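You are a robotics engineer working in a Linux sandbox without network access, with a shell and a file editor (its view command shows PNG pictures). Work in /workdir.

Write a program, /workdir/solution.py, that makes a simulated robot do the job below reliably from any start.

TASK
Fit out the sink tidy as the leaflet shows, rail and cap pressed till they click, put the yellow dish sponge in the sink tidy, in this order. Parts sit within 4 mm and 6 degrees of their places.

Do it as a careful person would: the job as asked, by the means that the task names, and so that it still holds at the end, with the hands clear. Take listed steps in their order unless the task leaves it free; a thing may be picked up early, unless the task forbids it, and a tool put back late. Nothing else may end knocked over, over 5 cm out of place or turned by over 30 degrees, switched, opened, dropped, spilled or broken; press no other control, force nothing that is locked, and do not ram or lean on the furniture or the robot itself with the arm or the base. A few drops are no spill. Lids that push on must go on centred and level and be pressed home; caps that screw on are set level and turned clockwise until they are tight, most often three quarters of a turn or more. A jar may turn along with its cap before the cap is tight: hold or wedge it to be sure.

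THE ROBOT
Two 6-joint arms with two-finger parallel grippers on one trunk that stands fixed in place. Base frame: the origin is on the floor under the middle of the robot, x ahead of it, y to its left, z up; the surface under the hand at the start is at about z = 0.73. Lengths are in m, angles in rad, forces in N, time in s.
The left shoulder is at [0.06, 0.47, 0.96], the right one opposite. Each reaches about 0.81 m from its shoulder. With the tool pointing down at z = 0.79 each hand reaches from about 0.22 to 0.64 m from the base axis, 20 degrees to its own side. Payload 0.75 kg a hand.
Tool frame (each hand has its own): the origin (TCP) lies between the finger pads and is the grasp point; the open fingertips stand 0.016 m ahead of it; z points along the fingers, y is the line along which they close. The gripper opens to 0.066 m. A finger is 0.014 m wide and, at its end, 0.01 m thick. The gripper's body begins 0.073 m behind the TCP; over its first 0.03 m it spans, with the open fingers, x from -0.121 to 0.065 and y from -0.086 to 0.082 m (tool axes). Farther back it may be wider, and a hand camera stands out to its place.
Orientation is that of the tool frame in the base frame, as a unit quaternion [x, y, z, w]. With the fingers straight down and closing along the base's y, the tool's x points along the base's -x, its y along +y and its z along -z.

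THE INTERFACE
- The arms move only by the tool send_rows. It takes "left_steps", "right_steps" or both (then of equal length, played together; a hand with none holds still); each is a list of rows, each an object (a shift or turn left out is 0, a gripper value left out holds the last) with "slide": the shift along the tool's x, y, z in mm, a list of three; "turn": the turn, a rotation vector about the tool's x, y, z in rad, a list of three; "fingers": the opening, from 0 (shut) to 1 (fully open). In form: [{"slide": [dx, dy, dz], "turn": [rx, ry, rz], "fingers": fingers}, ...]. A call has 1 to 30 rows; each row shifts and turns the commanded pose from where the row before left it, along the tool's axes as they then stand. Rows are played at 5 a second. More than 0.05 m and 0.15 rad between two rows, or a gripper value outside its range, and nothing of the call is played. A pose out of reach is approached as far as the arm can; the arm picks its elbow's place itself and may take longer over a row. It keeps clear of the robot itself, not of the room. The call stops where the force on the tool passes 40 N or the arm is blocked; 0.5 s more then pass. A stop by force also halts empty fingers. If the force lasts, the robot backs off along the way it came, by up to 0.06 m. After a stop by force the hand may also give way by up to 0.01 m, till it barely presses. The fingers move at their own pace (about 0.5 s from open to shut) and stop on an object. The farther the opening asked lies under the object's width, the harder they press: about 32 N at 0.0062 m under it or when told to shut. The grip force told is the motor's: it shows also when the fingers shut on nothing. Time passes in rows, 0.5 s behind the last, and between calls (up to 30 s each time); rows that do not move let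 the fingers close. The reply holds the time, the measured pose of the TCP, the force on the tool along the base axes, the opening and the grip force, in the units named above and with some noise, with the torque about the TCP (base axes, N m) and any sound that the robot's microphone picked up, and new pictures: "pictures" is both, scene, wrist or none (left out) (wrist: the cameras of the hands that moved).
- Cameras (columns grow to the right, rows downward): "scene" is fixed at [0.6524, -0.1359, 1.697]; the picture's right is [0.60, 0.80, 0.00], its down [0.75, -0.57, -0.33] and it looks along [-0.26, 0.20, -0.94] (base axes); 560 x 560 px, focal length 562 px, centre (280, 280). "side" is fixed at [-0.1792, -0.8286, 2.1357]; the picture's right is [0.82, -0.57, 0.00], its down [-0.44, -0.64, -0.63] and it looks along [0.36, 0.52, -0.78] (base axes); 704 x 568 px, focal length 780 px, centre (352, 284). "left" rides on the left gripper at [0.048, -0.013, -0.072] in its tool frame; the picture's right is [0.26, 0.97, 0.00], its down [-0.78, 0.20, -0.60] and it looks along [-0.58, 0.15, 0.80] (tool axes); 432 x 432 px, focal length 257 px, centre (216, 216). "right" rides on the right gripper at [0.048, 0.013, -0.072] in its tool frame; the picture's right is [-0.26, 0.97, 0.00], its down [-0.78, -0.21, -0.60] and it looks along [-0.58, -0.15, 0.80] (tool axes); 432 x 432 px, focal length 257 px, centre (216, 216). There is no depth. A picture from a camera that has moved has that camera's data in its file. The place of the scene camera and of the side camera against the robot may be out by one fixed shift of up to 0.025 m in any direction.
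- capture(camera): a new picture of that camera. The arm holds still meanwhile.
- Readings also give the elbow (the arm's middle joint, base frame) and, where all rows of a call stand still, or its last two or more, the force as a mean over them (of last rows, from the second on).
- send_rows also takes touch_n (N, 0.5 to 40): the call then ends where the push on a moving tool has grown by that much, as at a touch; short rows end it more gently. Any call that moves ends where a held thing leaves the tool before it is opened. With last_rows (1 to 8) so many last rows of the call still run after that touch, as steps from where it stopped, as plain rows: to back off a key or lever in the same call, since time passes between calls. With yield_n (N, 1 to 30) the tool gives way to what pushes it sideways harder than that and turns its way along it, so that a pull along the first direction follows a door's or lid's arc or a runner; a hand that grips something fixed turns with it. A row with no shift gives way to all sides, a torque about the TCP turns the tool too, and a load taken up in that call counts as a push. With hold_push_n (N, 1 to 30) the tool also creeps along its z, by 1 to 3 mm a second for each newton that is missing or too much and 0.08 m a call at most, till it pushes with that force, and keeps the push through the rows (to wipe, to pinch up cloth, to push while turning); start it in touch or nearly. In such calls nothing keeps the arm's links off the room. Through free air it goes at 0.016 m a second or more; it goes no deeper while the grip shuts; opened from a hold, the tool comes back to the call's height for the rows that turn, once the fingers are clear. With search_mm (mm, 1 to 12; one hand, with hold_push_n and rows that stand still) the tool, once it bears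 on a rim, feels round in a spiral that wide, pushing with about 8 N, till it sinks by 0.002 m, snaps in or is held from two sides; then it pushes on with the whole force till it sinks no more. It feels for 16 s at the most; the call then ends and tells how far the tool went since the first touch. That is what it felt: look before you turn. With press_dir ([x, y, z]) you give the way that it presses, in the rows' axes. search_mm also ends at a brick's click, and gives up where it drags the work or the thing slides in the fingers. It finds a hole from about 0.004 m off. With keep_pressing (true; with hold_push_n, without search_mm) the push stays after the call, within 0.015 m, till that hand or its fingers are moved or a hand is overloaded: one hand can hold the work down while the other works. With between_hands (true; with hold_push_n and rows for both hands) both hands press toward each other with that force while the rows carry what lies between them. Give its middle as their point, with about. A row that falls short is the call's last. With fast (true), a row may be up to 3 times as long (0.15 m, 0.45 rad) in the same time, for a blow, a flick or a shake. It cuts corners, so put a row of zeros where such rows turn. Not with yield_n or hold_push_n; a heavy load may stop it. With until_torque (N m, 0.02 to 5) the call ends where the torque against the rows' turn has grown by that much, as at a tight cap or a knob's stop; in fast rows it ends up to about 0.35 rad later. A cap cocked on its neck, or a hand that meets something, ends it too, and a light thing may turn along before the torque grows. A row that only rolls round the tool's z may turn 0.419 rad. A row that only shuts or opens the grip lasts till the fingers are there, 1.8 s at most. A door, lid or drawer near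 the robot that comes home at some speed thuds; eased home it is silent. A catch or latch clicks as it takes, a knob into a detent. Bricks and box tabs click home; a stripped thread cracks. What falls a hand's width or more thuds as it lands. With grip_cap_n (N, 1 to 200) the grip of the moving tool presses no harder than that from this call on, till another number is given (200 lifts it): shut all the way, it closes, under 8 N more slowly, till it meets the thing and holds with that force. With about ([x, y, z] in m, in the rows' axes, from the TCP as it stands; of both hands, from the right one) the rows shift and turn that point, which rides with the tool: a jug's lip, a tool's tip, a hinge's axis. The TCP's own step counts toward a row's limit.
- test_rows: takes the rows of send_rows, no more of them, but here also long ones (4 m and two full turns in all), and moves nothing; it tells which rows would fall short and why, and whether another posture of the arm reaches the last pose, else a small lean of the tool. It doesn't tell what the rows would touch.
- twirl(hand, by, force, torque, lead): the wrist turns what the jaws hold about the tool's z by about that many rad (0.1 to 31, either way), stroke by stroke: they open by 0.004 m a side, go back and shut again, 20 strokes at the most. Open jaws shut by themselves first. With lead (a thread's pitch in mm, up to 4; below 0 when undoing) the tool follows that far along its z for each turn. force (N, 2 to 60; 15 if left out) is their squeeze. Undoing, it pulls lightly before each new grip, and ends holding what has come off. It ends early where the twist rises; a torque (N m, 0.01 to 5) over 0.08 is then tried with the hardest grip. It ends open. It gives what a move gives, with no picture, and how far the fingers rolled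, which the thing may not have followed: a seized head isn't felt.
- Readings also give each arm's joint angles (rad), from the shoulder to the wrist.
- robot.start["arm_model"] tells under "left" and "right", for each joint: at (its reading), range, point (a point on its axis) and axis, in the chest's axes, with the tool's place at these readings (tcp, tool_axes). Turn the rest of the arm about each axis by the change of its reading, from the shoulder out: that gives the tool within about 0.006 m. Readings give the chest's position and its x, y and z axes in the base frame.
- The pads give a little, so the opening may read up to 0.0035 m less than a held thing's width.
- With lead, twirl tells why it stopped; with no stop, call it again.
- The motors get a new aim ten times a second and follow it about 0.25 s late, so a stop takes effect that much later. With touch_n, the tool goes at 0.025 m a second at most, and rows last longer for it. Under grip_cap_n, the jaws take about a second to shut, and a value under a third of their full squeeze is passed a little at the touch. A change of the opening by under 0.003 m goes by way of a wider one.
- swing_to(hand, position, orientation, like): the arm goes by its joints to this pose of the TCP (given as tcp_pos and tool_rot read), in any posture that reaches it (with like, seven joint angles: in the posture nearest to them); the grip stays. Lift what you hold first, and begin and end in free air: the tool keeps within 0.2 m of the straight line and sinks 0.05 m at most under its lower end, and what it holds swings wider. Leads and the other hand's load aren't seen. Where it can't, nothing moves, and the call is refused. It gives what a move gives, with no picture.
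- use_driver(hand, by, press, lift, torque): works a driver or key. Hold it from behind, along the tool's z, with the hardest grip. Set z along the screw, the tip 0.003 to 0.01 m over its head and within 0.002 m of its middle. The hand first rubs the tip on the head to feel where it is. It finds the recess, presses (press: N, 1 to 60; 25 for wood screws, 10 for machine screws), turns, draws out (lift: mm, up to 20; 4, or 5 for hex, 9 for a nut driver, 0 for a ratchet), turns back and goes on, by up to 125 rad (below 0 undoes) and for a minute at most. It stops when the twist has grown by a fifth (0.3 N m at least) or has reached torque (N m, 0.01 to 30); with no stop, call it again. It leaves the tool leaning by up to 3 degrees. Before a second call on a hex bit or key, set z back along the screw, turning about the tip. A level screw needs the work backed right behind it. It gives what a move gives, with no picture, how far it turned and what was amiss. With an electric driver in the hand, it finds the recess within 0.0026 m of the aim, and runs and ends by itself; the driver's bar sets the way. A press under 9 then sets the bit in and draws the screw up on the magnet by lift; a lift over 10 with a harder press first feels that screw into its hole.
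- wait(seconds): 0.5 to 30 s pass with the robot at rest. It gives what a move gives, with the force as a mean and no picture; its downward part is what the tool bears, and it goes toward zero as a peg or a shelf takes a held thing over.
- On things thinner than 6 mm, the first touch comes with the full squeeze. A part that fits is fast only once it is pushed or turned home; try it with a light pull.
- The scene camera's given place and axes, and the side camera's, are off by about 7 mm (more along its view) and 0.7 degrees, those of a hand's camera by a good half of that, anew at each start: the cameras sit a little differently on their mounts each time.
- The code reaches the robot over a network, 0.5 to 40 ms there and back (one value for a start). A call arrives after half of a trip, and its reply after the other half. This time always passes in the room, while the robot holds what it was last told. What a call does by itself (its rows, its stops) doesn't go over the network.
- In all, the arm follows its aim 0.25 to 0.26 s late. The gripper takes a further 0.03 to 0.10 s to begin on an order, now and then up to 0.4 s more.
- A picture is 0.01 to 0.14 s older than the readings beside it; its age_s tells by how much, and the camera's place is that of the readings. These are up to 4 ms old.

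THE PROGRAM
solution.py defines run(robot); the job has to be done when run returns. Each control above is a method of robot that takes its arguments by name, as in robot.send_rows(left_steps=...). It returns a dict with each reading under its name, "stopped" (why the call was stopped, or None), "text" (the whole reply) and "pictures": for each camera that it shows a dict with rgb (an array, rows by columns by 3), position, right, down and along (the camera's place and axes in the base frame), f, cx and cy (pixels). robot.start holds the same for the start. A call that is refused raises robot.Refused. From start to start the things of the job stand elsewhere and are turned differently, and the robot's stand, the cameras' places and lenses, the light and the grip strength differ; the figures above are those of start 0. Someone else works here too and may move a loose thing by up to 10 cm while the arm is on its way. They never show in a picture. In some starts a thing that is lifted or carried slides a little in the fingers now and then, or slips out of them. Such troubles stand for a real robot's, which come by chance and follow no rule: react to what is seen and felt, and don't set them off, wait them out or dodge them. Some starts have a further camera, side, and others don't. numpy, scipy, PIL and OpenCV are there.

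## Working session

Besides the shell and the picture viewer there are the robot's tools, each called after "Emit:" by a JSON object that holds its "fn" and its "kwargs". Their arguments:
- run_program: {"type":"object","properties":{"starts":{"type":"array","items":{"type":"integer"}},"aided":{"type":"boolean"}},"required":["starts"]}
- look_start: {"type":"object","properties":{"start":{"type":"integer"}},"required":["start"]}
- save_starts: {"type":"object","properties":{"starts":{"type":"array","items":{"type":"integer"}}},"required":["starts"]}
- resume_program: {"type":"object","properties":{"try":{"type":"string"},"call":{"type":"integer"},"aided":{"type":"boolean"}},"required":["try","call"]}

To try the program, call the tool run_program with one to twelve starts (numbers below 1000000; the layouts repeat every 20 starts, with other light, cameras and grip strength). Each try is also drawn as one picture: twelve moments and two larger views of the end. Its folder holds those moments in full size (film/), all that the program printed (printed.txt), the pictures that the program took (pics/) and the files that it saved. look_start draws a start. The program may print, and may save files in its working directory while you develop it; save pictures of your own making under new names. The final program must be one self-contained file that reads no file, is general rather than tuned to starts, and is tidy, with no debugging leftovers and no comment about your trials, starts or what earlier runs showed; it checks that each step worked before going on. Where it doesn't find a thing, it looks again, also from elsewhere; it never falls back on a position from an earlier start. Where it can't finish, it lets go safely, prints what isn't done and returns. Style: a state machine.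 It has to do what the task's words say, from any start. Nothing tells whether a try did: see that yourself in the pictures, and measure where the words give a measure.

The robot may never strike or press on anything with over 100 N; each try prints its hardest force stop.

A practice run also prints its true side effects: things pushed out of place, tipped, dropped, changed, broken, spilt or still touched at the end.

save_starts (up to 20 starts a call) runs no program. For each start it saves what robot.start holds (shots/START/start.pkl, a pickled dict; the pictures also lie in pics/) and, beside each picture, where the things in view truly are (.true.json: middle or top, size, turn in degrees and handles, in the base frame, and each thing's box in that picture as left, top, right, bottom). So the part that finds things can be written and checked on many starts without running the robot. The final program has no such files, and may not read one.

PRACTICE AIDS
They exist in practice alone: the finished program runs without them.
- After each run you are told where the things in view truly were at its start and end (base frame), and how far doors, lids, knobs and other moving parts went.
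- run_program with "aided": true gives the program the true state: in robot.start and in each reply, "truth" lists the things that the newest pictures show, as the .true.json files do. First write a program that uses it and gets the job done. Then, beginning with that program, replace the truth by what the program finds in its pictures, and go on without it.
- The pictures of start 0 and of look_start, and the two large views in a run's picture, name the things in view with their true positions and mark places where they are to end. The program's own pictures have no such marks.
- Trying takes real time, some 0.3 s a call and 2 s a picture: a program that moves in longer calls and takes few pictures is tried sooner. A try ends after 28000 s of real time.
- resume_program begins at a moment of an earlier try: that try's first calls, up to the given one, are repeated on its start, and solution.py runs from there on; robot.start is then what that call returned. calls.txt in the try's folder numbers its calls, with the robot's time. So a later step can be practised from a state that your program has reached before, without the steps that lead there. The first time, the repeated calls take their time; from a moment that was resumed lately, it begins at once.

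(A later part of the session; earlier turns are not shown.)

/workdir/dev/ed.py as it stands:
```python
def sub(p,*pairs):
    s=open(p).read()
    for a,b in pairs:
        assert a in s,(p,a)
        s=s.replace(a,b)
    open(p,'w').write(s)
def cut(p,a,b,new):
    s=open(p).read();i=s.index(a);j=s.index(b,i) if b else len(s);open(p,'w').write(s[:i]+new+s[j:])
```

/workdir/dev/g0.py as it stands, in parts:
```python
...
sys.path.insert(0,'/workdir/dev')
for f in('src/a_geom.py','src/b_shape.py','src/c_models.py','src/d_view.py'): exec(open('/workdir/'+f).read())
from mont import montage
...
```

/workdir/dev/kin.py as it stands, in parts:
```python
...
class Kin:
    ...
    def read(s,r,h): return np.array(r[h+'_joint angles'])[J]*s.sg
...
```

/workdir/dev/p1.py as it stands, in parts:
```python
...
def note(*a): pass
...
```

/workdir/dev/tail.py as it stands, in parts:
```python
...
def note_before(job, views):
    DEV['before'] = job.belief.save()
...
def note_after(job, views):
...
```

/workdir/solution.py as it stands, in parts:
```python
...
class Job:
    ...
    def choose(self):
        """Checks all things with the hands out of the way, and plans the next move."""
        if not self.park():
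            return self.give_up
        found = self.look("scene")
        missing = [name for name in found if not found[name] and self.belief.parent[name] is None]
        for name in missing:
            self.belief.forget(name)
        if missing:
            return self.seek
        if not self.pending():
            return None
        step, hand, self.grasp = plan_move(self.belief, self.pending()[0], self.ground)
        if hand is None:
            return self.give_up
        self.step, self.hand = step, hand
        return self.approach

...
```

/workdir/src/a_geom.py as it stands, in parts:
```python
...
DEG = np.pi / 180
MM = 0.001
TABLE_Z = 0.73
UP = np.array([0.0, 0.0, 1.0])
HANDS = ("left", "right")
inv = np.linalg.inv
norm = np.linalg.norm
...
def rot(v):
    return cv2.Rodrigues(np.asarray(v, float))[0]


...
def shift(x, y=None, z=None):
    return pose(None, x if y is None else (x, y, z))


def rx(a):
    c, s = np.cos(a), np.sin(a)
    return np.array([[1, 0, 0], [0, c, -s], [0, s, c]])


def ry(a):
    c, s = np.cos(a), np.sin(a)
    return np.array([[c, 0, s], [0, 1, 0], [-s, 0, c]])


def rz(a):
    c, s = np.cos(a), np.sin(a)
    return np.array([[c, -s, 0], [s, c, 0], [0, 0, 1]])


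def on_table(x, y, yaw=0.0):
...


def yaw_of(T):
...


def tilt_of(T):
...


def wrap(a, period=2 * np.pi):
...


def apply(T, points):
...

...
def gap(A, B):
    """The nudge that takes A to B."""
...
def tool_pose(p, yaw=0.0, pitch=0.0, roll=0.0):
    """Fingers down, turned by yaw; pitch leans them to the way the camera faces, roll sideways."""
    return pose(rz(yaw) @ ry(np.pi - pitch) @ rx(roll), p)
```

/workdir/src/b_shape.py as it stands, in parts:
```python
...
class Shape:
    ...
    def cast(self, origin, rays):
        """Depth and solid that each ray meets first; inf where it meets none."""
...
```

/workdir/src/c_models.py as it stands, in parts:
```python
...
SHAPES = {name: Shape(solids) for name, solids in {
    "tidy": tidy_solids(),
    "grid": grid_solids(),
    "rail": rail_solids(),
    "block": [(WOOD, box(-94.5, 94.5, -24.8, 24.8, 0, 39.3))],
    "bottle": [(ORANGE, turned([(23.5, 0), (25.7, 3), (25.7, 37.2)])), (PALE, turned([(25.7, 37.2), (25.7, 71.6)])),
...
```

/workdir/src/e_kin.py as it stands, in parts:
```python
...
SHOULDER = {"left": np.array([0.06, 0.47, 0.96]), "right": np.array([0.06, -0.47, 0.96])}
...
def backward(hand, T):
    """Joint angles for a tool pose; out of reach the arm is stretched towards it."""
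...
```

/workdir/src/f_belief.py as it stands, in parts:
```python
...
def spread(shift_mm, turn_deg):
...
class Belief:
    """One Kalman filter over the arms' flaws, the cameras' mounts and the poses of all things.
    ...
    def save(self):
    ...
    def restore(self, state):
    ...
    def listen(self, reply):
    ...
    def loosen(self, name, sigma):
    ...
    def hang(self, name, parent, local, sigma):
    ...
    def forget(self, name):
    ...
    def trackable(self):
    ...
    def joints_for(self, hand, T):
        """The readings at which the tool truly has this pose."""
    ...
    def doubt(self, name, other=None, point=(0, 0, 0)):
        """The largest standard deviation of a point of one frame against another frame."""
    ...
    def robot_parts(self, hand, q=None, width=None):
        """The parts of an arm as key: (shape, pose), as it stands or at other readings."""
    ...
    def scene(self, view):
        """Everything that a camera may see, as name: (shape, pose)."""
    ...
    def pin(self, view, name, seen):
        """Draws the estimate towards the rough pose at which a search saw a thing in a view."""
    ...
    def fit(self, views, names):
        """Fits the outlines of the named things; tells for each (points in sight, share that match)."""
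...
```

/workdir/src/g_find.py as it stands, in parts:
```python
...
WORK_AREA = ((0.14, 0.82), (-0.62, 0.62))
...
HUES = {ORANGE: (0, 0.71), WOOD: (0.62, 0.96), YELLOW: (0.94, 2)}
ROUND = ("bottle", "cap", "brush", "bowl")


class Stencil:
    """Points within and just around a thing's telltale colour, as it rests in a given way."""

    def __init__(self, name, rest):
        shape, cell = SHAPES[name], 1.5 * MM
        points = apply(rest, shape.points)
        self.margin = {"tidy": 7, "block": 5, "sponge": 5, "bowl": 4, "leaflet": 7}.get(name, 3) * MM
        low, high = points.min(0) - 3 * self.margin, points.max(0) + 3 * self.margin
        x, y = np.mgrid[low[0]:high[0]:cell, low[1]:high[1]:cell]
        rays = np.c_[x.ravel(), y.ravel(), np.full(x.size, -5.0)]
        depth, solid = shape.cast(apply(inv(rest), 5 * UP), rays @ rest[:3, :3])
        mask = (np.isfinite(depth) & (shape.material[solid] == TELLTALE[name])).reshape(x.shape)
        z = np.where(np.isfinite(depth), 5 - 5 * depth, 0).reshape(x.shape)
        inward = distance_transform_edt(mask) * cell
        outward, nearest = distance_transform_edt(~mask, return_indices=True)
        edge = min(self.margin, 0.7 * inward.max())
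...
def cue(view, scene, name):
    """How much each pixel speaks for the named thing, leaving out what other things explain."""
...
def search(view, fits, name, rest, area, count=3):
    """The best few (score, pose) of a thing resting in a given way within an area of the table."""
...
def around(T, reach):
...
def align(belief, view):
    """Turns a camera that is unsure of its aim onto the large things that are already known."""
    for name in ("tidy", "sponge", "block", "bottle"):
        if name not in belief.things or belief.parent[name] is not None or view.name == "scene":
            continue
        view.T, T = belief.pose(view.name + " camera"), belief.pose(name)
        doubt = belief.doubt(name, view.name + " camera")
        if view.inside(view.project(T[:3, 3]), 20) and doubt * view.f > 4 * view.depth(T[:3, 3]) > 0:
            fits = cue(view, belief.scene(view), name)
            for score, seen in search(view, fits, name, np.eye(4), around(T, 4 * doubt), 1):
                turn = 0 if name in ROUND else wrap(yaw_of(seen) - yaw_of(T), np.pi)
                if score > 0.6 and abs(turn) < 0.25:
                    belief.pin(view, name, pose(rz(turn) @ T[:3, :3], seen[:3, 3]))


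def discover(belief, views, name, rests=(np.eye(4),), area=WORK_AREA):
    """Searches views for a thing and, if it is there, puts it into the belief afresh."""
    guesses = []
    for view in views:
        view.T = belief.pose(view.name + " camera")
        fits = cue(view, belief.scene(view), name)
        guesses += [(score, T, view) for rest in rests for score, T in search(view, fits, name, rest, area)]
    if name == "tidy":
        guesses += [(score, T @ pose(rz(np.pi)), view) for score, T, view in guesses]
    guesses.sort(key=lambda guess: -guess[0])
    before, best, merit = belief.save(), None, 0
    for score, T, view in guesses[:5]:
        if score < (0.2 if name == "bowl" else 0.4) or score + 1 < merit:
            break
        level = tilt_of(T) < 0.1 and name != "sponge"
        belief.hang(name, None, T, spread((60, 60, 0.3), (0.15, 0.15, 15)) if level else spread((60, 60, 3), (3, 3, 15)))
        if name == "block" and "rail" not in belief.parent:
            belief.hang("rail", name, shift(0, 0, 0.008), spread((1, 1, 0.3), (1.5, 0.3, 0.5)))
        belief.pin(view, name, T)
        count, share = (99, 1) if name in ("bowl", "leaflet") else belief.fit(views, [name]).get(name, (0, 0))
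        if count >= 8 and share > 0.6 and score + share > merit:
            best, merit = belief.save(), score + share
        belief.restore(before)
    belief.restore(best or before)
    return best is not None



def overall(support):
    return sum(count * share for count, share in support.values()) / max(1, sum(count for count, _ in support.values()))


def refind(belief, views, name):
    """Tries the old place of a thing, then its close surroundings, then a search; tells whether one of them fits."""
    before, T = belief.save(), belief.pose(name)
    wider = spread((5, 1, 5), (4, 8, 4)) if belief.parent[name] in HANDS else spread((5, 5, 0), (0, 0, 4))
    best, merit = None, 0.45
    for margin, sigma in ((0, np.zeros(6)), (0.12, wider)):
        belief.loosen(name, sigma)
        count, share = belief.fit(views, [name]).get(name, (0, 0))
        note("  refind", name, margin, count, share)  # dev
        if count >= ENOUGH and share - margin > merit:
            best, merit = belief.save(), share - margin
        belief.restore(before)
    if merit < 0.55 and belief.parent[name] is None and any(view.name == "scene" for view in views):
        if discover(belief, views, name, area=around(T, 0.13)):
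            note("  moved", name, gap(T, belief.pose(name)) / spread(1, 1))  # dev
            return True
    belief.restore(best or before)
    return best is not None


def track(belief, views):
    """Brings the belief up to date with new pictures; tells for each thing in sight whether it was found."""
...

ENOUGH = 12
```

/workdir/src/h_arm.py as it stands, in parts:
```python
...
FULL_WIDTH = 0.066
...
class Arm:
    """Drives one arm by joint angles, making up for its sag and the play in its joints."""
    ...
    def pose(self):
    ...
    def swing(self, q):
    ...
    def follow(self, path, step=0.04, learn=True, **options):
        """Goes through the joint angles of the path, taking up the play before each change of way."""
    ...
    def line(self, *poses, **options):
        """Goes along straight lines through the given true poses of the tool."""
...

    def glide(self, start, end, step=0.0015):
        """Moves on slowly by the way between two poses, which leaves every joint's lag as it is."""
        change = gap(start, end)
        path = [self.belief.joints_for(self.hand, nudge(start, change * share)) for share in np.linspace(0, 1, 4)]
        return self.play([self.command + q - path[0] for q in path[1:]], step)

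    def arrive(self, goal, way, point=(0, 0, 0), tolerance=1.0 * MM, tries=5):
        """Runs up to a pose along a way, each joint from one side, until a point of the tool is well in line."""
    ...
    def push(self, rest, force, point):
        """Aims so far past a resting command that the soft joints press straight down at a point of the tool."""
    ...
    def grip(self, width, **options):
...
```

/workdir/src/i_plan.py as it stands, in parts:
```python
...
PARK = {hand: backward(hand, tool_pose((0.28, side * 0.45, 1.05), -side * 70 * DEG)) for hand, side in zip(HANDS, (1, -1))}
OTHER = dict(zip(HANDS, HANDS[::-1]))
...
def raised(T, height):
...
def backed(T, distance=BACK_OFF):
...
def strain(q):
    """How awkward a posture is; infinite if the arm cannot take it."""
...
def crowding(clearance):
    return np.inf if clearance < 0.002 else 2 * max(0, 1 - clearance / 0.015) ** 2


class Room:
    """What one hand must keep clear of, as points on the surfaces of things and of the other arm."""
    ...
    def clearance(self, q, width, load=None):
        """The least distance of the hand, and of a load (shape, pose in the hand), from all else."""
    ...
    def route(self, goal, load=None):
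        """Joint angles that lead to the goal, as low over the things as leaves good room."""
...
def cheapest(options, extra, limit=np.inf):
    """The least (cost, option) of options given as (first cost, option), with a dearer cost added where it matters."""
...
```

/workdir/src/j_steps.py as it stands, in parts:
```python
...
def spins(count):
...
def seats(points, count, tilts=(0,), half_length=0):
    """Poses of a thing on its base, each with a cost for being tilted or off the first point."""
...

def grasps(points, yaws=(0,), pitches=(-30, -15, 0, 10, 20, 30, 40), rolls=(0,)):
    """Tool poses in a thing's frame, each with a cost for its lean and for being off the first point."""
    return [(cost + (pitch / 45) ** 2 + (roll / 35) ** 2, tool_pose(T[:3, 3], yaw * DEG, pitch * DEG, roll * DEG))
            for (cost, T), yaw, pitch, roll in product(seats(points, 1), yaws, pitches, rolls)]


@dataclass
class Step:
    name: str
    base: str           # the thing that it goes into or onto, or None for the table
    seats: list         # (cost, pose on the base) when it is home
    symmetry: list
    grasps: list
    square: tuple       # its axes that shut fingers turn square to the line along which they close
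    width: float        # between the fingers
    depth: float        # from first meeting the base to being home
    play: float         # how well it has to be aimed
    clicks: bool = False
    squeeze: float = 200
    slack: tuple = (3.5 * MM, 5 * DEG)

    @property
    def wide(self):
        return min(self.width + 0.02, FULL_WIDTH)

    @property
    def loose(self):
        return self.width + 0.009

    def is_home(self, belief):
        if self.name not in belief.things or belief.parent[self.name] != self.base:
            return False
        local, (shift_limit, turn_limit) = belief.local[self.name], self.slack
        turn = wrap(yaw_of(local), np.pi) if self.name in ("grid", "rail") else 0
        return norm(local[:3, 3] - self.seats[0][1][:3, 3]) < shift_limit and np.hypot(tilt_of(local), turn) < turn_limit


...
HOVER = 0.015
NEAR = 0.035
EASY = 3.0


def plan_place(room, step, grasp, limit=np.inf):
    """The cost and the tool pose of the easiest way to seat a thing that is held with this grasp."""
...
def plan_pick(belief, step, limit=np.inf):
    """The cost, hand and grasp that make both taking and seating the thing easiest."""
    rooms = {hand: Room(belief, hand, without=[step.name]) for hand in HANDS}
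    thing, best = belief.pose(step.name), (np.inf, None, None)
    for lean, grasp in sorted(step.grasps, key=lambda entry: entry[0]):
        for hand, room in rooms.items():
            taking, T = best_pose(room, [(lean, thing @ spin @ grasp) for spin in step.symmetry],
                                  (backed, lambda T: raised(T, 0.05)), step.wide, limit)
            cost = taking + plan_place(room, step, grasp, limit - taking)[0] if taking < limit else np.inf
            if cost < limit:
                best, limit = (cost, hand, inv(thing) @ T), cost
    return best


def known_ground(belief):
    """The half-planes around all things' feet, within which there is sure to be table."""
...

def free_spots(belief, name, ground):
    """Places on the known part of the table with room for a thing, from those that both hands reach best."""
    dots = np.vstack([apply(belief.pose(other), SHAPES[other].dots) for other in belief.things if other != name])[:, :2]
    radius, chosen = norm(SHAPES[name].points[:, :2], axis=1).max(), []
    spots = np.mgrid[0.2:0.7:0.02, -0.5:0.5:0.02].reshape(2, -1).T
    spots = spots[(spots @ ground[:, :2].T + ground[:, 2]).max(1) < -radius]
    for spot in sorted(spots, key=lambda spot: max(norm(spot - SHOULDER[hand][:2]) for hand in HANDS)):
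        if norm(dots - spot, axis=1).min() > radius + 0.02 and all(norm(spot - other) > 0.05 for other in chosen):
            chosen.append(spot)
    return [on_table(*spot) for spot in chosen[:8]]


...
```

View /workdir/v/m.png

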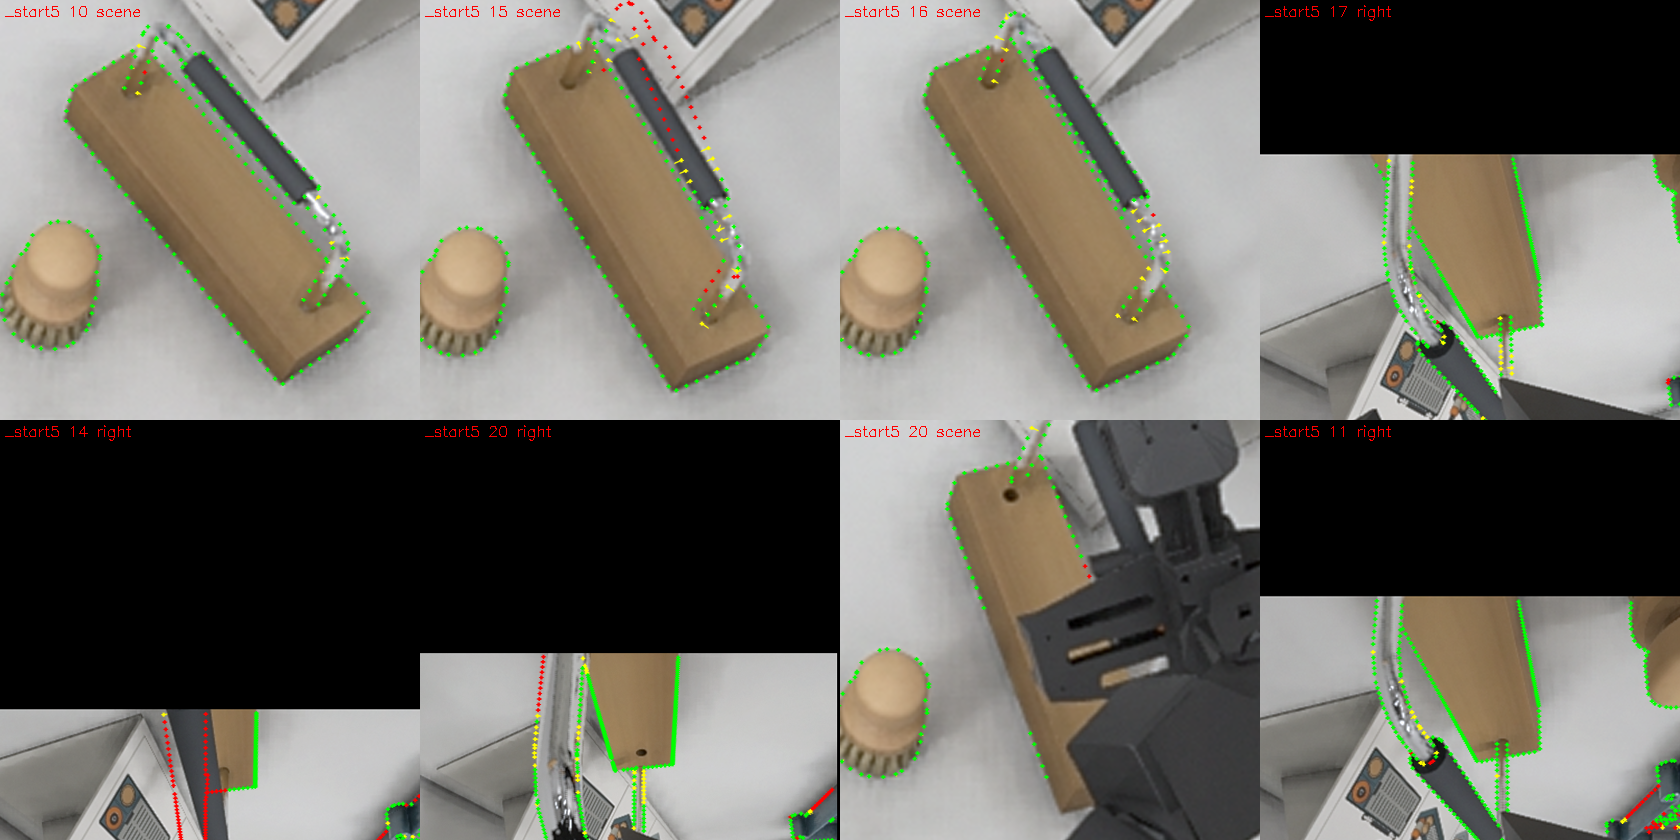

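```bash
cd /workdir && cp -r src src_ctx5a && python3 - <<'E'
exec(open('dev/ed.py').read())
sub('src/a_geom.py',("pose(rz(yaw) @ ry(np.pi - pitch) @ rx(roll), p)","pose(rz(yaw) @ rx(roll) @ ry(np.pi - pitch), p)"))

# ---- finding
sub('src/g_find.py',('''ROUND = ("bottle", "cap", "brush", "bowl")
''','''ROUND = ("bottle", "cap", "brush", "bowl")
UPRIGHT = np.eye(4)
TOPPLED = {"grid": [rx(17 * DEG), rx(-17 * DEG), ry(11 * DEG), ry(-11 * DEG)], "rail": [rx(88 * DEG), rx(107 * DEG), rx(70 * DEG)],
           "bottle": [ry(90 * DEG)], "cap": [ry(90 * DEG), ry(135 * DEG)], "brush": [ry(95 * DEG)],
           "sponge": [rx(25 * DEG), rx(-25 * DEG), ry(18 * DEG), ry(-18 * DEG)]}
ENOUGH = 12


def resting(name, R):
    """The pose of a thing that is turned by R and set down with its middle over the origin."""
    points = SHAPES[name].points @ R.T
    return pose(R, np.r_[-(points.min(0) + points.max(0))[:2] / 2, -points[:, 2].min()])


def rests_of(name):
    """The ways in which a thing may lie after a fall."""
    return [UPRIGHT] * (name != "rail") + [resting(name, R) for R in TOPPLED.get(name, ())]
'''),("search(view, fits, name, np.eye(4), around(T, 4 * doubt), 1)","search(view, fits, name, UPRIGHT, around(T, 4 * doubt), 1)"),
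("""

ENOUGH = 12
\n""","\n"))
s=open('src/g_find.py').read()
i=s.rindex('ENOUGH = 12')
if i>len(s)-30: open('src/g_find.py','w').write(s[:i].rstrip()+'\n')
cut('src/g_find.py','def discover(','def overall(','''def discover(belief, views, name, area=WORK_AREA, rests=(UPRIGHT,), holders=()):
    """Searches views for a thing, loose or in holders given as (thing, pose on it); tells whether it was found."""
    guesses = [(0.9, base, local, None) for base, local in holders if base in belief.things]
    for view in views:
        view.T = belief.pose(view.name + " camera")
        fits = cue(view, belief.scene(view), name)
        guesses += [(score, None, T, view) for rest in rests for score, T in search(view, fits, name, rest, area)]
    if name == "tidy":
        guesses += [(score, None, T @ pose(rz(np.pi)), view) for score, _, T, view in guesses]
    fallen = len(rests) > 1
    sigma = spread((60, 60, 8), (6, 6, 15)) if fallen else spread((60, 60, 3), (3, 3, 15)) if name == "sponge" else \\
        spread((60, 60, 0.3), (0.15, 0.15, 15))
    before, best, merit = belief.save(), None, 0
    for score, base, T, view in sorted(guesses, key=lambda guess: -guess[0])[:14 if fallen else 5]:
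        if score < (0.2 if name == "bowl" else 0.4) or score + 2 < merit:
            break
        belief.hang(name, base, T, spread((1, 1, 0.5), (1.5, 0.5, 0.5)) if base else sigma)
        if view:
            belief.pin(view, name, T)
        count, share = (99, 1) if name in ("bowl", "leaflet") else belief.fit(views, [name]).get(name, (0, 0))
        note("  guess", name, base, view and view.name, score, T[:3, 3], tilt_of(T) / DEG, count, share) if fallen else 0  # dev
        if count >= 8 and share > 0.6 and score + 2 * share > merit:
            best, merit = belief.save(), score + 2 * share
        belief.restore(before)
    belief.restore(best or before)
    return best is not None


''')
sub('src/g_find.py',("""        if discover(belief, views, name, area=around(T, 0.13)):""","""        if tilt_of(T) < 0.2 and discover(belief, views, name, around(T, 0.13)):"""))

# ---- driving
sub('src/h_arm.py',("def glide(self, start, end, step=0.0015):","def glide(self, start, end, step=0.0015, **options):"),
("for q in path[1:]], step)","for q in path[1:]], step, **options)"))

# ---- planning
sub('src/i_plan.py',("return np.inf if clearance < 0.002 else 2 * max(0, 1 - clearance / 0.015) ** 2",
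"return np.inf if clearance < 0.001 else 2.5 * max(0, 1 - clearance / 0.018) ** 2"))
open('src/i_plan.py','a').write('''def best_viewpoint(belief, hand, targets, shunned):
    """The cost and the joint angles for a close view of all target points, best not along the shunned way."""
    room, centre, options = Room(belief, hand), np.mean(targets, axis=0), []
    hiding = [(SHAPES[name], belief.pose(name)) for name in belief.things] + list(belief.robot_parts(OTHER[hand]).values())
    for yaw, slope, lean, distance in product(np.arange(-180, 180, 15) * DEG, np.array([25, 38, 52, 65]) * DEG,
                                              np.array([18, 38]) * DEG, (0.18, 0.23, 0.29, 0.36, 0.45)):
        way = rz(yaw) @ [np.cos(slope), 0, -np.sin(slope)]
        T = tool_pose(centre - distance * way, yaw, np.pi / 2 - slope - lean) @ shift(-belief.mount[hand][:3, 3])
        q = belief.joints_for(hand, T)
        options.append((0.5 * strain(q) + 5 * distance + 2 * abs(way @ shunned) ** 2, q))

    def hindrance(q):
        if room.clearance(q, FULL_WIDTH) < 0.025:
            return np.inf
        parts = belief.robot_parts(hand, q, FULL_WIDTH)
        camera = parts[hand, "gripper"][1] @ belief.mount[hand]
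        rays, local = targets - camera[:3, 3], apply(inv(camera), targets)
        hidden = abs(local[:, :2]).max(1) > 0.72 * local[:, 2]
        for shape, T in hiding + [parts[hand, "finger+"], parts[hand, "finger-"]]:
            hidden |= shape.cast(apply(inv(T), camera[:3, 3]), rays @ T[:3, :3])[0] < 1 - 0.015 / norm(rays, axis=1)
        return 4 * hidden.mean()
    return cheapest(options, hindrance)
''')
cut('src/j_steps.py','def grasps(','@dataclass','''PITCHES = (-30, -15, 0, 10, 20, 30, 40)
STEEP = PITCHES + (-85, -70, -55, -42, 48, 58, 70, 85)
ROLLS = (0,) + tuple(side * roll for roll in (15, 28, 40, 55, 70, 80, 88, 96, 104) for side in (1, -1))


def grasps(points, depths=(0,), yaws=(0,), pitches=PITCHES, rolls=(0,)):
    """Tool poses in a thing's frame that reach so far past a point; leaning and later choices cost more."""
    return [(cost + (pitch / 45) ** 2 + (roll / 35) ** 2 + (depths[0] - depth) / 8,
             tool_pose(T[:3, 3], yaw * DEG, pitch * DEG, roll * DEG) @ shift(0, 0, depth * MM))
            for (cost, T), depth, yaw, pitch, roll in product(seats(points, 1), depths, yaws, pitches, rolls)]


''')
cut('src/j_steps.py','    def is_home','HOVER =','''    def towards(self, base, local):
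        """The same move, but to another place."""
        return replace(self, base=base, seats=[(0, local @ spin) for spin in self.symmetry], clicks=False,
                       depth=self.depth if base else 0.01, play=self.play if base else 3 * MM)

    def is_home(self, belief, lenience=1):
        if self.name not in belief.things or self.base not in belief.things or belief.parent[self.name] in HANDS:
            return False
        local = inv(belief.pose(self.base)) @ belief.pose(self.name)
        turn = wrap(yaw_of(local), np.pi) if self.name in ("grid", "rail") else 0
        errors = norm(local[:3, 3] - self.seats[0][1][:3, 3]), np.hypot(tilt_of(local), turn)
        return all(error < lenience * limit for error, limit in zip(errors, self.slack))


STEPS = [
    Step("grid", "tidy", seats([(-31.1, 0, 5)], 2), spins(2),
         grasps([(87, 0, 53), (87, 12, 53), (87, -12, 53)], yaws=(90, -90), pitches=PITCHES + (-40, 48)),
         square=(1, 2), width=0.0116, depth=0.031, play=1.2 * MM, slack=(4 * MM, 5 * DEG)),
    Step("rail", "tidy", seats([(-31.1, 73.6, 7.5)], 2), spins(2),
         grasps([(0, 0, 114.6), (-30, 0, 114.6)], (3.6, -10), pitches=PITCHES + (48,), rolls=ROLLS),
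         square=(0,), width=0.0144, depth=0.0295, play=1.0 * MM, clicks=True, watched=((-75, 0, 3), (75, 0, 3))),
    Step("bottle", "tidy", seats([(94.7, 31.4, 5)], 24), spins(24), grasps([(0, 0, 68), (0, 0, 80)], pitches=STEEP),
         square=(2,), width=0.0514, depth=0.031, play=1.2 * MM),
    Step("cap", "bottle", seats([(0, 0, 97.5)], 24), spins(24), grasps([(0, 0, 11)], (-8.5, -12), pitches=STEEP),
         square=(2,), width=0.0272, depth=0.0095, play=1.0 * MM, clicks=True),
    Step("brush", "tidy", seats([(94.9, -31.2, 5)], 24), spins(24), grasps([(0, 0, 64)], (-6,), pitches=STEEP),
         square=(2,), width=0.0374, depth=0.031, play=1.0 * MM, slack=(3 * MM, 5 * DEG)),
    Step("sponge", "tidy", seats([(-31, 0, 12), (-45, 0, 12), (-15, 0, 12), (-45, 0, 22), (-15, 0, 22)], 24, (0, -25, 25), 43),
         spins(2), grasps([(0, 0, 29), (-15, 0, 29), (15, 0, 29)]),
         square=(0, 2), width=0.054, depth=0.024, play=4 * MM, squeeze=8, slack=(35 * MM, 25 * DEG)),
]
IN_BLOCK = ("block", shift(0, 0, 0.008))
''')
sub('src/j_steps.py',("    squeeze: float = 200\n","    watched: tuple = ()     # points of it that its own hand's camera cannot see\n    squeeze: float = 200\n"),
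("""    for lean, grasp in sorted(step.grasps, key=lambda entry: entry[0]):
        for hand, room in rooms.items():
""","""    for lean, grasp in sorted(step.grasps, key=lambda entry: entry[0]):
        for hand, room in rooms.items() if lean < limit else ():
"""),("(backed, lambda T: raised(T, 0.05)), step.wide, limit)","(backed, lambda T: raised(T, LIFT)), step.loose, limit)"),
("NEAR = 0.035\n","NEAR = 0.035\nLIFT = 0.05\n"))
cut('src/j_steps.py','def free_spots',None,'''def free_spots(belief, name, rest, ground):
    """Poses of a thing on the known and free part of the table, first those that both hands reach best."""
    dots = np.vstack([apply(belief.pose(other), SHAPES[other].dots) for other in belief.things if other != name]) * [1, 1, 0]
    spots = sorted(np.mgrid[0.2:0.7:0.02, -0.5:0.5:0.02].reshape(2, -1).T,
                   key=lambda spot: max(norm(spot - SHOULDER[hand][:2]) for hand in HANDS))
    turns = [0] if name in ROUND and rest is UPRIGHT else np.arange(0, 360, 45) * DEG
    corners = apply(rest, SHAPES[name].points)
    low, high, found = corners.min(0)[:2], corners.max(0)[:2], []
    for yaw in turns:
        chosen = []
        for spot in spots:
            T = on_table(*spot, yaw)
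            known = (apply(T, corners)[:, :2] @ ground[:, :2].T + ground[:, 2]).max() < 0
            if len(chosen) < max(2, 8 // len(turns)) and known and all(norm(spot - other) > 0.05 for other in chosen):
                local = apply(inv(T), dots)[:, :2]
                if np.maximum(low - local, local - high).max(1).min() > 0.02:
                    chosen.append(spot)
                    found.append(T @ rest)
    return found


def plan_move(belief, step, ground):
    """The step, hand and grasp for the next move: straight home, or to a spot from which that is easier."""
    least, hand, grasp = plan_pick(belief, step)
    best, before = (step, hand, grasp), belief.save()
    note("direct", step.name, least, hand)  # dev
    toppled = tilt_of(belief.pose(step.name)) > 1
    for rest in rests_of(step.name)[:1 + (toppled and step.name in ROUND)] if toppled or step.name != "rail" else ():
        for spot in free_spots(belief, step.name, rest, ground) if least > EASY else ():
            belief.hang(step.name, None, spot, spread(1, 1))
            second = plan_pick(belief, step, least - 1.5)[0] + 0.5
            belief.restore(before)
            if second < least:
                detour = step.towards(None, spot)
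                first, hand, grasp = plan_pick(belief, detour, least - second)
                note("detour", spot[:2, 3], first, second)  # dev
                if hand:
                    best, least = (detour, hand, grasp), first + second
    return best
''')
E
cat > src/k_job.py <<'E'
# ---------------------------------------------------------------- the job

THINGS = ("leaflet", "tidy", "block", "rail", "sponge", "grid", "bottle", "brush", "cap")
LOOKOUTS = [(hand, backward(hand, tool_pose((0.36, side * y, 1.0), 0, -15 * DEG)))
            for y in (0.08, 0.3) for hand, side in zip(HANDS[::-1], (-1, 1))]
MOST_VISITS = 16


def squared(step, local, grip_point):
    """A thing's pose in the hand once the fingers have drawn it to their middle and turned it square."""
    for axis in step.square:
        way = local[:3, axis]
        local = pose(rot(np.cross(way, way * [1, 0, 1]))) @ local
    return shift(0, -apply(local, grip_point)[1], 0) @ local


class Job:
    """The state machine: each state does its part, checks it and returns the next state."""

    def __init__(self, robot):
        self.robot, self.belief = robot, Belief(robot.start)
        self.arms = {hand: Arm(robot, self.belief, hand) for hand in HANDS}
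        self.step, self.hand, self.eyes = STEPS[0], "left", ()
        self.grasp = self.seat = self.origin = self.ground = None
        self.done, self.clicked, self.strays = set(), set(), set()
        self.stopping = False

    def run(self):
        state, visits = self.survey, Counter()
        while state:
            visit = (self.step.name, self.step.base, self.stopping, state)
            visits[visit] += 1
            note("STATE", state.__name__, self.step.name, self.hand)  # dev
            try:
                state = state() if visits[visit] <= MOST_VISITS else self.give_up
            except self.robot.Refused as refusal:
                print("The robot refused a call:", refusal)
                state = None if state == self.let_go else self.give_up
        left = [step.name for step in self.review()]
        print("Not done: " + ", ".join(left) if left else "The tidy is fitted out and the sponge is in it.")

    # ---- what the states share

    @property
    def arm(self):
        return self.arms[self.hand]

    @property
    def in_hand(self):
        return self.belief.local[self.step.name]

    def holding(self):
        return 0.55 * self.step.width < self.arm.width < self.step.width + 0.004

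    def load(self, hand):
        """The shape of what a hand holds and its pose in the hand, if there is any."""
        belief = self.belief
        return next(((SHAPES[name], belief.local[name]) for name in belief.things if belief.parent[name] == hand), None)

    def review(self):
        """The steps still to do; a part that was seen at home counts until it is plainly out of place."""
        self.done = {step.name for step in STEPS if step.is_home(self.belief, 2.5 if step.name in self.done else 1)
                     and (step.name in self.clicked or not step.clicks)}
        return [step for step in STEPS if step.name not in self.done]

    def capture(self, *cameras):
        belief = self.belief
        belief.take(self.robot.wait(seconds=0.5))
        return [belief.view(name, belief.listen(self.robot.capture(camera=name))["pictures"][name]) for name in cameras]

    def look(self, *cameras):
        """Brings the belief up to date; tells for each thing in sight whether it was found."""
        for name in self.belief.trackable():
            held = self.belief.parent[name] in HANDS
            self.belief.loosen(name, spread((0.5, 0.1, 0.5), (0.5, 0.7, 0.3)) if held else spread((0.15, 0.15, 0), (0, 0, 0.1)))
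        views = self.capture(*cameras)
        note_before(self, views)  # dev
        for view in views:
            if view.name != self.hand:
                align(self.belief, view)
        found = track(self.belief, views)
        note_after(self, views)  # dev
        return found

    def find(self, views, name, area=WORK_AREA):
        """Searches for a thing; one that was lost may lie in any way, or have dropped into its holder."""
        holders = [IN_BLOCK] * (name == "rail")
        if name not in self.strays:
            return discover(self.belief, views, name, area, rests_of(name)[:name != "rail"], holders)
        holders += [(step.base, step.seats[0][1]) for step in STEPS if step.name == name]
        return discover(self.belief, views, name, area, rests_of(name), holders)

    def lose(self, name):
        self.belief.forget(name)
        self.strays.add(name)

    def travel(self, hand, q):
        """Takes a hand, with what it holds, through free air to these joint angles."""
        if abs(q - self.arms[hand].q).max() < 0.05:
            return True
        load = self.load(hand)
        path = Room(self.belief, hand).route(q, load)
        return path is not None and self.arms[hand].follow(path, step=0.025 if load else 0.04, rest=2)

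    def park(self):
        return all([self.travel(hand, PARK[hand]) for hand in (OTHER[self.hand], self.hand)])

    def watch(self, hands, targets, shunned=np.zeros(3)):
        """Takes the best placed of these hands to where its camera sees the target points; gives the camera."""
        cost, q, hand = min((best_viewpoint(self.belief, hand, targets, shunned) + (hand,) for hand in hands), key=lambda v: v[0])
        note("watch", hand, cost)  # dev
        if q is None or not self.arms[hand].grip(FULL_WIDTH) or not self.travel(hand, q):
            return ()
        return (hand,)

    def opening(self, T):
        """The widest opening for the thing that leaves the fingers room at this tool pose; None if there is no room."""
        room, q = Room(self.belief, self.hand, without=[self.step.name]), self.belief.joints_for(self.hand, T)
        widths = np.linspace(self.step.wide, self.step.loose, 4)
        rooms = [room.clearance(q, width) for width in widths]
        return next((width for width, free in zip(widths, rooms) if free >= np.clip(rooms[-1], -0.001, 0.005)), None)

    def grasp_pose(self):
        return self.belief.pose(self.step.name) @ self.grasp

    def home_pose(self, height):
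        """The tool pose that has the held thing so far above its seat."""
        return raised(self.belief.pose(self.step.base) @ self.seat @ inv(self.in_hand), height)

    def misfit(self):
        """How the held thing stands off its seat."""
        return gap(self.belief.pose(self.step.base) @ self.seat, self.belief.pose(self.step.name))

    def sink(self, height):
        """Lowers the held thing to a height over its seat; tells how far short it stays."""
        self.arm.glide(self.arm.pose, raised(self.arm.pose, height - self.misfit()[2]))
        note("sink", height / MM, self.misfit() / spread(1, 1))  # dev
        return self.misfit()[2] - height

    # ---- states: finding the things

    def survey(self):
        """Clears the view, and finds out how the hand cameras sit from where they see the fingers."""
        for hand, arm in self.arms.items():
            arm.swing(PARK[hand])
        for view in self.capture(*HANDS):
            self.belief.fit([view], [(view.name, "finger+"), (view.name, "finger-")])
        return self.seek

    def seek(self):
        """Searches for the things whose place is not known, from more and more viewpoints."""
        belief = self.belief
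        for hand, q in [(None, None)] + LOOKOUTS:
            if not (self.park() and (hand is None or self.travel(hand, q))):
                continue
            scene, *close = self.capture("scene", *HANDS)
            note_before(self, [scene] + close)  # dev
            for views in ([scene], close):
                for view in views:
                    align(belief, view)
                    belief.fit([view], belief.trackable())
                for name in THINGS:
                    if name not in belief.things:
                        self.find(views, name)
            note_after(self, [scene] + close)  # dev
            if all(name in belief.things for name in ["tidy"] + [step.name for step in STEPS]):
                return self.inspect
        return self.give_up

    def inspect(self):
        """Sees from close by how a thing lies that was lost and found again."""
        belief = self.belief
        name = next((name for name in THINGS if name in self.strays and name in belief.things), None)
        if name is None:
            return self.choose
        T = belief.pose(name)
        self.park()
        belief.forget(name)
        belief.things.append(name)
        eyes = self.watch(HANDS, raised(T, 0.005)[:3, 3] + apply(pose(T[:3, :3]), SHAPES[name].dots[::20]))
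        views = self.capture("scene", *eyes)
        note_before(self, views)  # dev
        belief.forget(name)
        for view in views:
            align(belief, view)
        track(belief, views)
        found = self.find(views, name, around(T @ shift(SHAPES[name].middle), 0.12))
        note_after(self, views)  # dev
        if not found:
            belief.things.append(name)
        self.strays.remove(name)
        return self.inspect

    def choose(self):
        """Checks all things with the hands out of the way, and plans the next move."""
        belief = self.belief
        if self.stopping or not self.park():
            return self.give_up
        missing = [name for name, found in self.look("scene").items() if not found and name not in self.done]
        for name in missing:
            self.lose(name)
        if missing:
            return self.seek
        if not self.review():
            return None
        if "sponge" not in self.done:
            discover(belief, self.capture("scene"), "bowl", around(belief.pose("sponge"), 0.1))
        if self.ground is None:
            self.ground = known_ground(belief)
        step, hand, self.grasp = plan_move(belief, self.review()[0], self.ground)
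        if hand is None:
            return self.give_up
        self.step, self.hand = step, hand
        return self.approach

    # ---- states: taking a thing

    def approach(self):
        """Goes to a hand's width from the thing and sees whether all is still as planned."""
        goal = self.grasp_pose()
        if not (self.arm.grip(self.step.wide) and self.travel(self.hand, self.belief.joints_for(self.hand, backed(goal)))):
            return self.choose
        found = self.look(self.hand, "scene")
        moved = norm(gap(goal, self.grasp_pose()) * [1, 1, 1, 0.1, 0.1, 0.1])
        return self.line_up if found.get(self.step.name) and moved < 0.015 else self.choose

    def line_up(self):
        """Brings the open fingers in line with the thing."""
        goal = backed(self.grasp_pose(), NEAR)
        if not (self.opening(self.grasp_pose()) and self.arm.arrive(goal, goal[:3, 2], tolerance=1.5 * MM, tries=3)):
            return self.retreat
        found = self.look(self.hand, "scene")
        off = norm((inv(self.arm.pose) @ self.grasp_pose())[:2, 3])
        if not found.get(self.step.name) or off > 0.015:
            return self.retreat
        return self.take if off < 2.5 * MM else self.line_up

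    def take(self):
        """Goes around the thing and shuts the fingers on it."""
        belief, step, arm = self.belief, self.step, self.arm
        width = self.opening(self.grasp_pose())
        if width is None or not (width == step.wide or arm.grip(width)):
            return self.retreat
        arm.glide(arm.pose, backed(arm.pose, -(inv(arm.pose) @ self.grasp_pose())[2, 3]), 0.004, touch_n=18)
        self.look(self.hand)
        local = inv(arm.pose) @ belief.pose(step.name)
        note("before shut", gap(np.eye(4), local @ self.grasp) / spread(1, 1), "open", width / MM)  # dev
        if norm((local @ self.grasp)[:3, 3]) > 5 * MM:
            return self.retreat
        arm.grip(0, grip_cap_n=step.squeeze)
        note("width", arm.width / MM)  # dev
        if not self.holding():
            arm.grip(width, grip_cap_n=200)
            return self.retreat
        self.origin = (belief.parent[step.name], belief.local[step.name])
        self.clicked.discard(step.name)
        belief.hang(step.name, self.hand, squared(step, local, self.grasp[:3, 3]), spread((1, 0.3, 1), (1, 1.5, 0.7)))
        return self.lift

    def retreat(self):
        self.arm.line(backed(self.arm.pose), step=0.01, learn=False)
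        return self.choose

    def lift(self):
        self.arm.line(raised(self.arm.pose, LIFT), step=0.008, rest=2)
        if self.origin[0]:
            self.belief.loosen(self.origin[0], spread((2, 2, 0), (0, 0, 1)))
        if not self.holding():
            return self.recover
        self.look(self.hand, "scene")
        return self.carry

    # ---- states: seating it

    def carry(self):
        """Takes the thing to just above its seat."""
        belief, step = self.belief, self.step
        self.eyes = (self.hand,)
        self.travel(OTHER[self.hand], PARK[OTHER[self.hand]])
        _, goal = plan_place(Room(belief, self.hand), step, inv(self.in_hand))
        if goal is None:
            return self.give_up
        self.seat = inv(belief.pose(step.base)) @ goal @ self.in_hand
        arrived = self.travel(self.hand, belief.joints_for(self.hand, self.home_pose(step.depth + HOVER)))
        if not self.holding():
            return self.recover
        self.look(self.hand, "scene")
        if not arrived or norm(self.misfit()[:2]) > 0.02:
            return self.carry
        return self.call_helper if step.watched and step.base else self.aim

    def call_helper(self):
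        """Has the other hand's camera watch where the thing meets its seat."""
        T = self.belief.pose(self.step.name)
        points = apply(T, MM * np.array(self.step.watched or [(0, 0, 0)]))
        self.eyes = (self.hand,) + self.watch([OTHER[self.hand]], np.vstack([points, points - HOVER * UP]), T[:3, 1])
        if not self.holding():
            return self.recover
        self.look(*self.eyes, "scene")
        return self.aim

    def aim(self):
        """Lines the thing up with its seat until the pictures agree."""
        step = self.step
        self.arm.arrive(self.home_pose(step.depth + 0.004), -UP, self.in_hand[:3, 3], step.play)
        if not self.holding():
            return self.recover
        found = self.look(*self.eyes)
        note("aimed", self.misfit() / spread(1, 1), "doubt", self.belief.doubt(step.name, step.base) / MM)  # dev
        if found.get(step.base) is False or norm(self.misfit()[:2]) > 0.02:
            self.look(self.hand, "scene")
            return self.carry
        return self.insert if norm(self.misfit() * [1, 1, 0, 0.05, 0.05, 0.05]) < 1.6 * step.play else self.aim

    def insert(self):
        """Lowers the thing, first just far enough to feel whether it catches on a rim."""
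        step, self.belief.heard = self.step, ""
        entered = self.sink(step.depth - 0.009) < 0.0065
        if entered:
            self.sink(-0.001 if step.clicks else 0.0007)
        if not self.holding():
            return self.recover
        self.look(*self.eyes)
        note("   seen", self.misfit() / spread(1, 1))  # dev
        if entered and step.clicks:
            return self.press
        return self.release if entered and self.misfit()[2] < 2 * step.play + 0.002 else self.withdraw

    def press(self):
        """Presses harder and harder until the part clicks."""
        step, arm, belief = self.step, self.arm, self.belief
        rest = arm.command
        for force in (4, 8, 12, 16, 20):
            pressed = arm.push(rest, force, self.in_hand[:3, 3])
            note("press", force, self.misfit() / spread(1, 1), arm.reply[self.hand + "_mean force"], belief.heard)  # dev
            if "snap" in belief.heard or not pressed or norm(self.misfit()[:2]) > 0.006:
                break
        if pressed:
            arm.push(rest, 0, self.in_hand[:3, 3])
        self.look(*self.eyes)
        note("   seen", self.misfit() / spread(1, 1))  # dev
        if "snap" in belief.heard:
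            self.clicked.add(step.name)
            return self.release
        return self.withdraw

    def withdraw(self):
        """Lifts a thing that caught, for another try."""
        self.arm.line(raised(self.arm.pose, self.step.depth + HOVER - self.misfit()[2]), step=0.004, learn=False)
        if not self.holding():
            return self.recover
        self.belief.loosen(self.step.name, spread((1, 0, 1), 1.5))
        return self.call_helper

    def release(self):
        belief, step, arm = self.belief, self.step, self.arm
        local, seat = inv(belief.pose(step.base)) @ belief.pose(step.name), step.seats[0][1]
        arm.grip(self.opening(arm.pose) or step.loose, grip_cap_n=200)
        settled = pose(rz(yaw_of(local @ inv(seat))) @ seat[:3, :3], [*local[:2, 3], seat[2, 3]])
        belief.hang(step.name, step.base, local if tilt_of(seat) > 1 else settled, spread((1.5, 1.5, 1), 1.5) * step.play / MM)
        self.travel(OTHER[self.hand], PARK[OTHER[self.hand]])
        arm.line(backed(arm.pose), step=0.01, rest=2)
        return self.check

    def check(self):
        """Sees where the thing has come to stand."""
        step = self.step
        if step.base:
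            self.belief.loosen(step.base, spread((1, 1, 0), (0, 0, 0.5)))
        found = self.look(self.hand, "scene")
        note("RESULT", step.name, found.get(step.name), self.misfit() / spread(1, 1))  # dev
        if not found.get(step.name):
            self.lose(step.name)
            return self.seek
        self.review()
        return self.choose

    # ---- states: when things go wrong

    def recover(self):
        """Clears the hand that a thing has slipped out of."""
        note("SLIP", self.step.name, self.belief.pose(self.step.name)[:3, 3])  # dev
        self.lose(self.step.name)
        self.arm.line(raised(self.arm.pose, 0.05), step=0.01, learn=False)
        self.arm.grip(FULL_WIDTH, grip_cap_n=200)
        return self.seek

    def give_up(self):
        """Takes a held thing back to where it came from."""
        first, self.stopping = not self.stopping, True
        if first and self.load(self.hand):
            self.step = self.step.towards(*self.origin)
            return self.carry
        return self.let_go

    def let_go(self):
        """Lowers what is still held until it touches, opens the fingers and clears the hands."""
        arm, load = self.arm, self.load(self.hand)
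        if load:
            lowest = apply(arm.pose @ load[1], load[0].points)[:, 2].min()
            arm.line(raised(arm.pose, TABLE_Z - lowest), step=0.004, learn=False, touch_n=10)
            arm.grip(self.step.wide, grip_cap_n=200)
            self.belief.hang(self.step.name, None, self.belief.pose(self.step.name), spread(10, 10))
            arm.line(backed(arm.pose), step=0.01)
        self.park()


def run(robot):
    Job(robot).run()
E
python3 - <<'E'
exec(open('/workdir/dev/ed.py').read())
sub('/workdir/src/k_job.py',("""        belief.forget(name)
        belief.things.append(name)
        eyes = self.watch(HANDS, raised(T, 0.005)[:3, 3] + apply(pose(T[:3, :3]), SHAPES[name].dots[::20]))
""","""        eyes = self.watch(HANDS, apply(raised(T, 0.02), SHAPES[name].dots[::20]))
"""))
E
./build dev; tail -5 src/g_find.py; cat dev/g6.py; ./py dev/p1.py
```

```text
1777 lines
        for name in doubtful:
            found[name] = refind(belief, views, name)
    return found


exec(open("/workdir/dev/lib.py").read())
from multiprocessing import Pool
ORDER=('leaflet','tidy','block','sponge','bowl','grid','bottle','brush','cap')
def errs(B,tr):
    out=[]
    for n in ORDER:
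        if n not in B.things: out.append('%s MISS'%n);continue
        if n in tr:
            e=(B.pose(n)[:3,3]-tr[n][:3,3])*1e3;a=0 if n in ROUND else wrap(yaw_of(B.pose(n))-yaw_of(tr[n]),2*np.pi if n=='tidy' else np.pi)/DEG
            if n=='tidy': off=e;out.append('off %s'%e)
            elif n=='leaflet': off=0*e
            out.append('%s %.1f/%.0f'%(n[:3],norm((e-off)[:2]),a))
    return ' '.join(out)
def one(s):
    st,rep,pics=parked(s);B=Belief(st);B.take(rep);tr=truth(s);t=time.time()
    V={c:B.view(c,p) for c,p in pics.items() if c!='side'}
    fs=[]
    for h in HANDS:
        r=B.fit([V[h]],[(h,'finger+'),(h,'finger-')]);fs+=['%d'%(100*x[1]) for x in r.values()]
    for n in ORDER: discover(B,[V['scene']],n,area=around(B.pose('sponge'),.07) if n=='bowl' else WORK_AREA)
    t1=time.time()-t;sup=[]
    for c in V:
        if c!='scene':
            align(B,V[c]);r=B.fit([V[c]],[n for n in B.things if n not in('bowl','leaflet','stand')])
            sup.append(c+': '+' '.join('%s %d/%d'%(n[:3],k,100*x) for n,(k,x) in r.items() if x<.8))
    print(s,'%.1f %.1fs'%(t1,time.time()-t),fs,errs(B,tr),'\n     ',' | '.join(sup),flush=True)
    return [draw(V[c],2) for c in V if c!='scene']
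ims=sum(Pool(2).map(one,list(map(int,sys.argv[1:] or range(20))),1),[])
montage(ims[:12],out="v/a.png",cols=3,size=640)
1 6s gri r p-15 0.6/36+0.8/9 | cap r p0 0.0/23+0.7/9 | spo l p0 0.0/10+1.5/18
0 11s rai r p-29 r15 0.0/49+0.5/50 | cap r p0 0.0/21+0.7/9
3 5s gri r p-15 0.3/11+0.7/9 | cap r p-15 0.0/16+0.7/9 | spo l p0 0.0/10+1.5/18
2 10s rai r p-29 r15 0.0/49+0.0/50 | cap r p-15 0.0/23+0.8/8 | bru r p30 0.4/42+0.3/12
5 10s rai r p35 r-28 0.3/40+1.0/38 | cap r p-15 0.0/22+1.0/8
4 11s rai r p29 r-15 0.0/44+0.3/50 | cap r p0 0.0/15+0.7/9
6 6s gri r p-30 0.3/17+0.7/9 | cap r p0 0.0/18+0.7/9 | spo l p0 0.0/10+1.0/16
8 5s gri r p-15 0.6/9+0.8/8 | cap r p-15 0.0/23+0.7/9 | spo l p0 0.0/10+1.1/17
7 13s gri l p0 0.2/49+0.9/7 | cap r p0 0.0/15+0.7/9 | spo l p0 0.0/9+1.1/16
9 7s gri r p-15 0.0/19+0.8/9 | cap r p-15 0.0/19+0.7/9 | spo l p0 0.0/9+1.5/18
10 14s gri l p-30 1.0/7+0.5/10 | cap r p30 1.0/6+0.8/8 | spo l p0 0.1/11+1.0/16
12 7s gri r p-30 0.2/17+0.7/9 | cap r p0 0.0/18+0.7/9 | spo l p0 0.0/9+1.1/16
11 31s gri r p20 0.1/16+0.9/7 | cap r p-15 0.0/23+0.8/8 | bru r p-15 0.0/37+1.0/9 | spo l p0 0.0/10+2.9/12
13 17s gri l p0 0.0/32+0.9/7 | cap r p-30 0.0/12+0.7/8 | spo l p0 0.0/8+0.9/9
15 12s gri r p20 0.0/28+1.0/7 | cap r p-15 0.0/17+0.7/9
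16 6s gri r p-15 0.2/22+0.7/9 | cap r p0 0.0/15+0.7/9 | spo l p0 0.0/10+1.0/16
14 23s gri l p-30 0.1/15+0.7/9 | bot r p-30 0.0/32+1.7/6 | cap r p-30 0.0/20+1.0/8 | bru->[ 0.54 -0.  ] r p30 0.0/35+0.6/32 | bru l p30 0.6/26+0.7/14 | spo l p0 0.0/9+2.0/12
18 20s gri l p-30 0.1/18+0.4/11 | cap r p-30 0.0/8+0.7/8 | spo l p0 0.2/7+0.9/9
17 24s cap r p0 0.0/23+0.7/9 | bru->[ 0.32 -0.18] r p40 0.8/10+0.0/25 | bru r p0 0.0/23+0.0/19 | spo l p0 0.0/10+1.0/24
19 15s gri l p-30 0.7/11+1.2/9 | bot r p10 0.0/43+0.8/13 | cap r p-15 0.0/23+0.8/9 | bru r p40 0.0/50+3.1/2 | spo l p0 0.0/9+2.9/12
```

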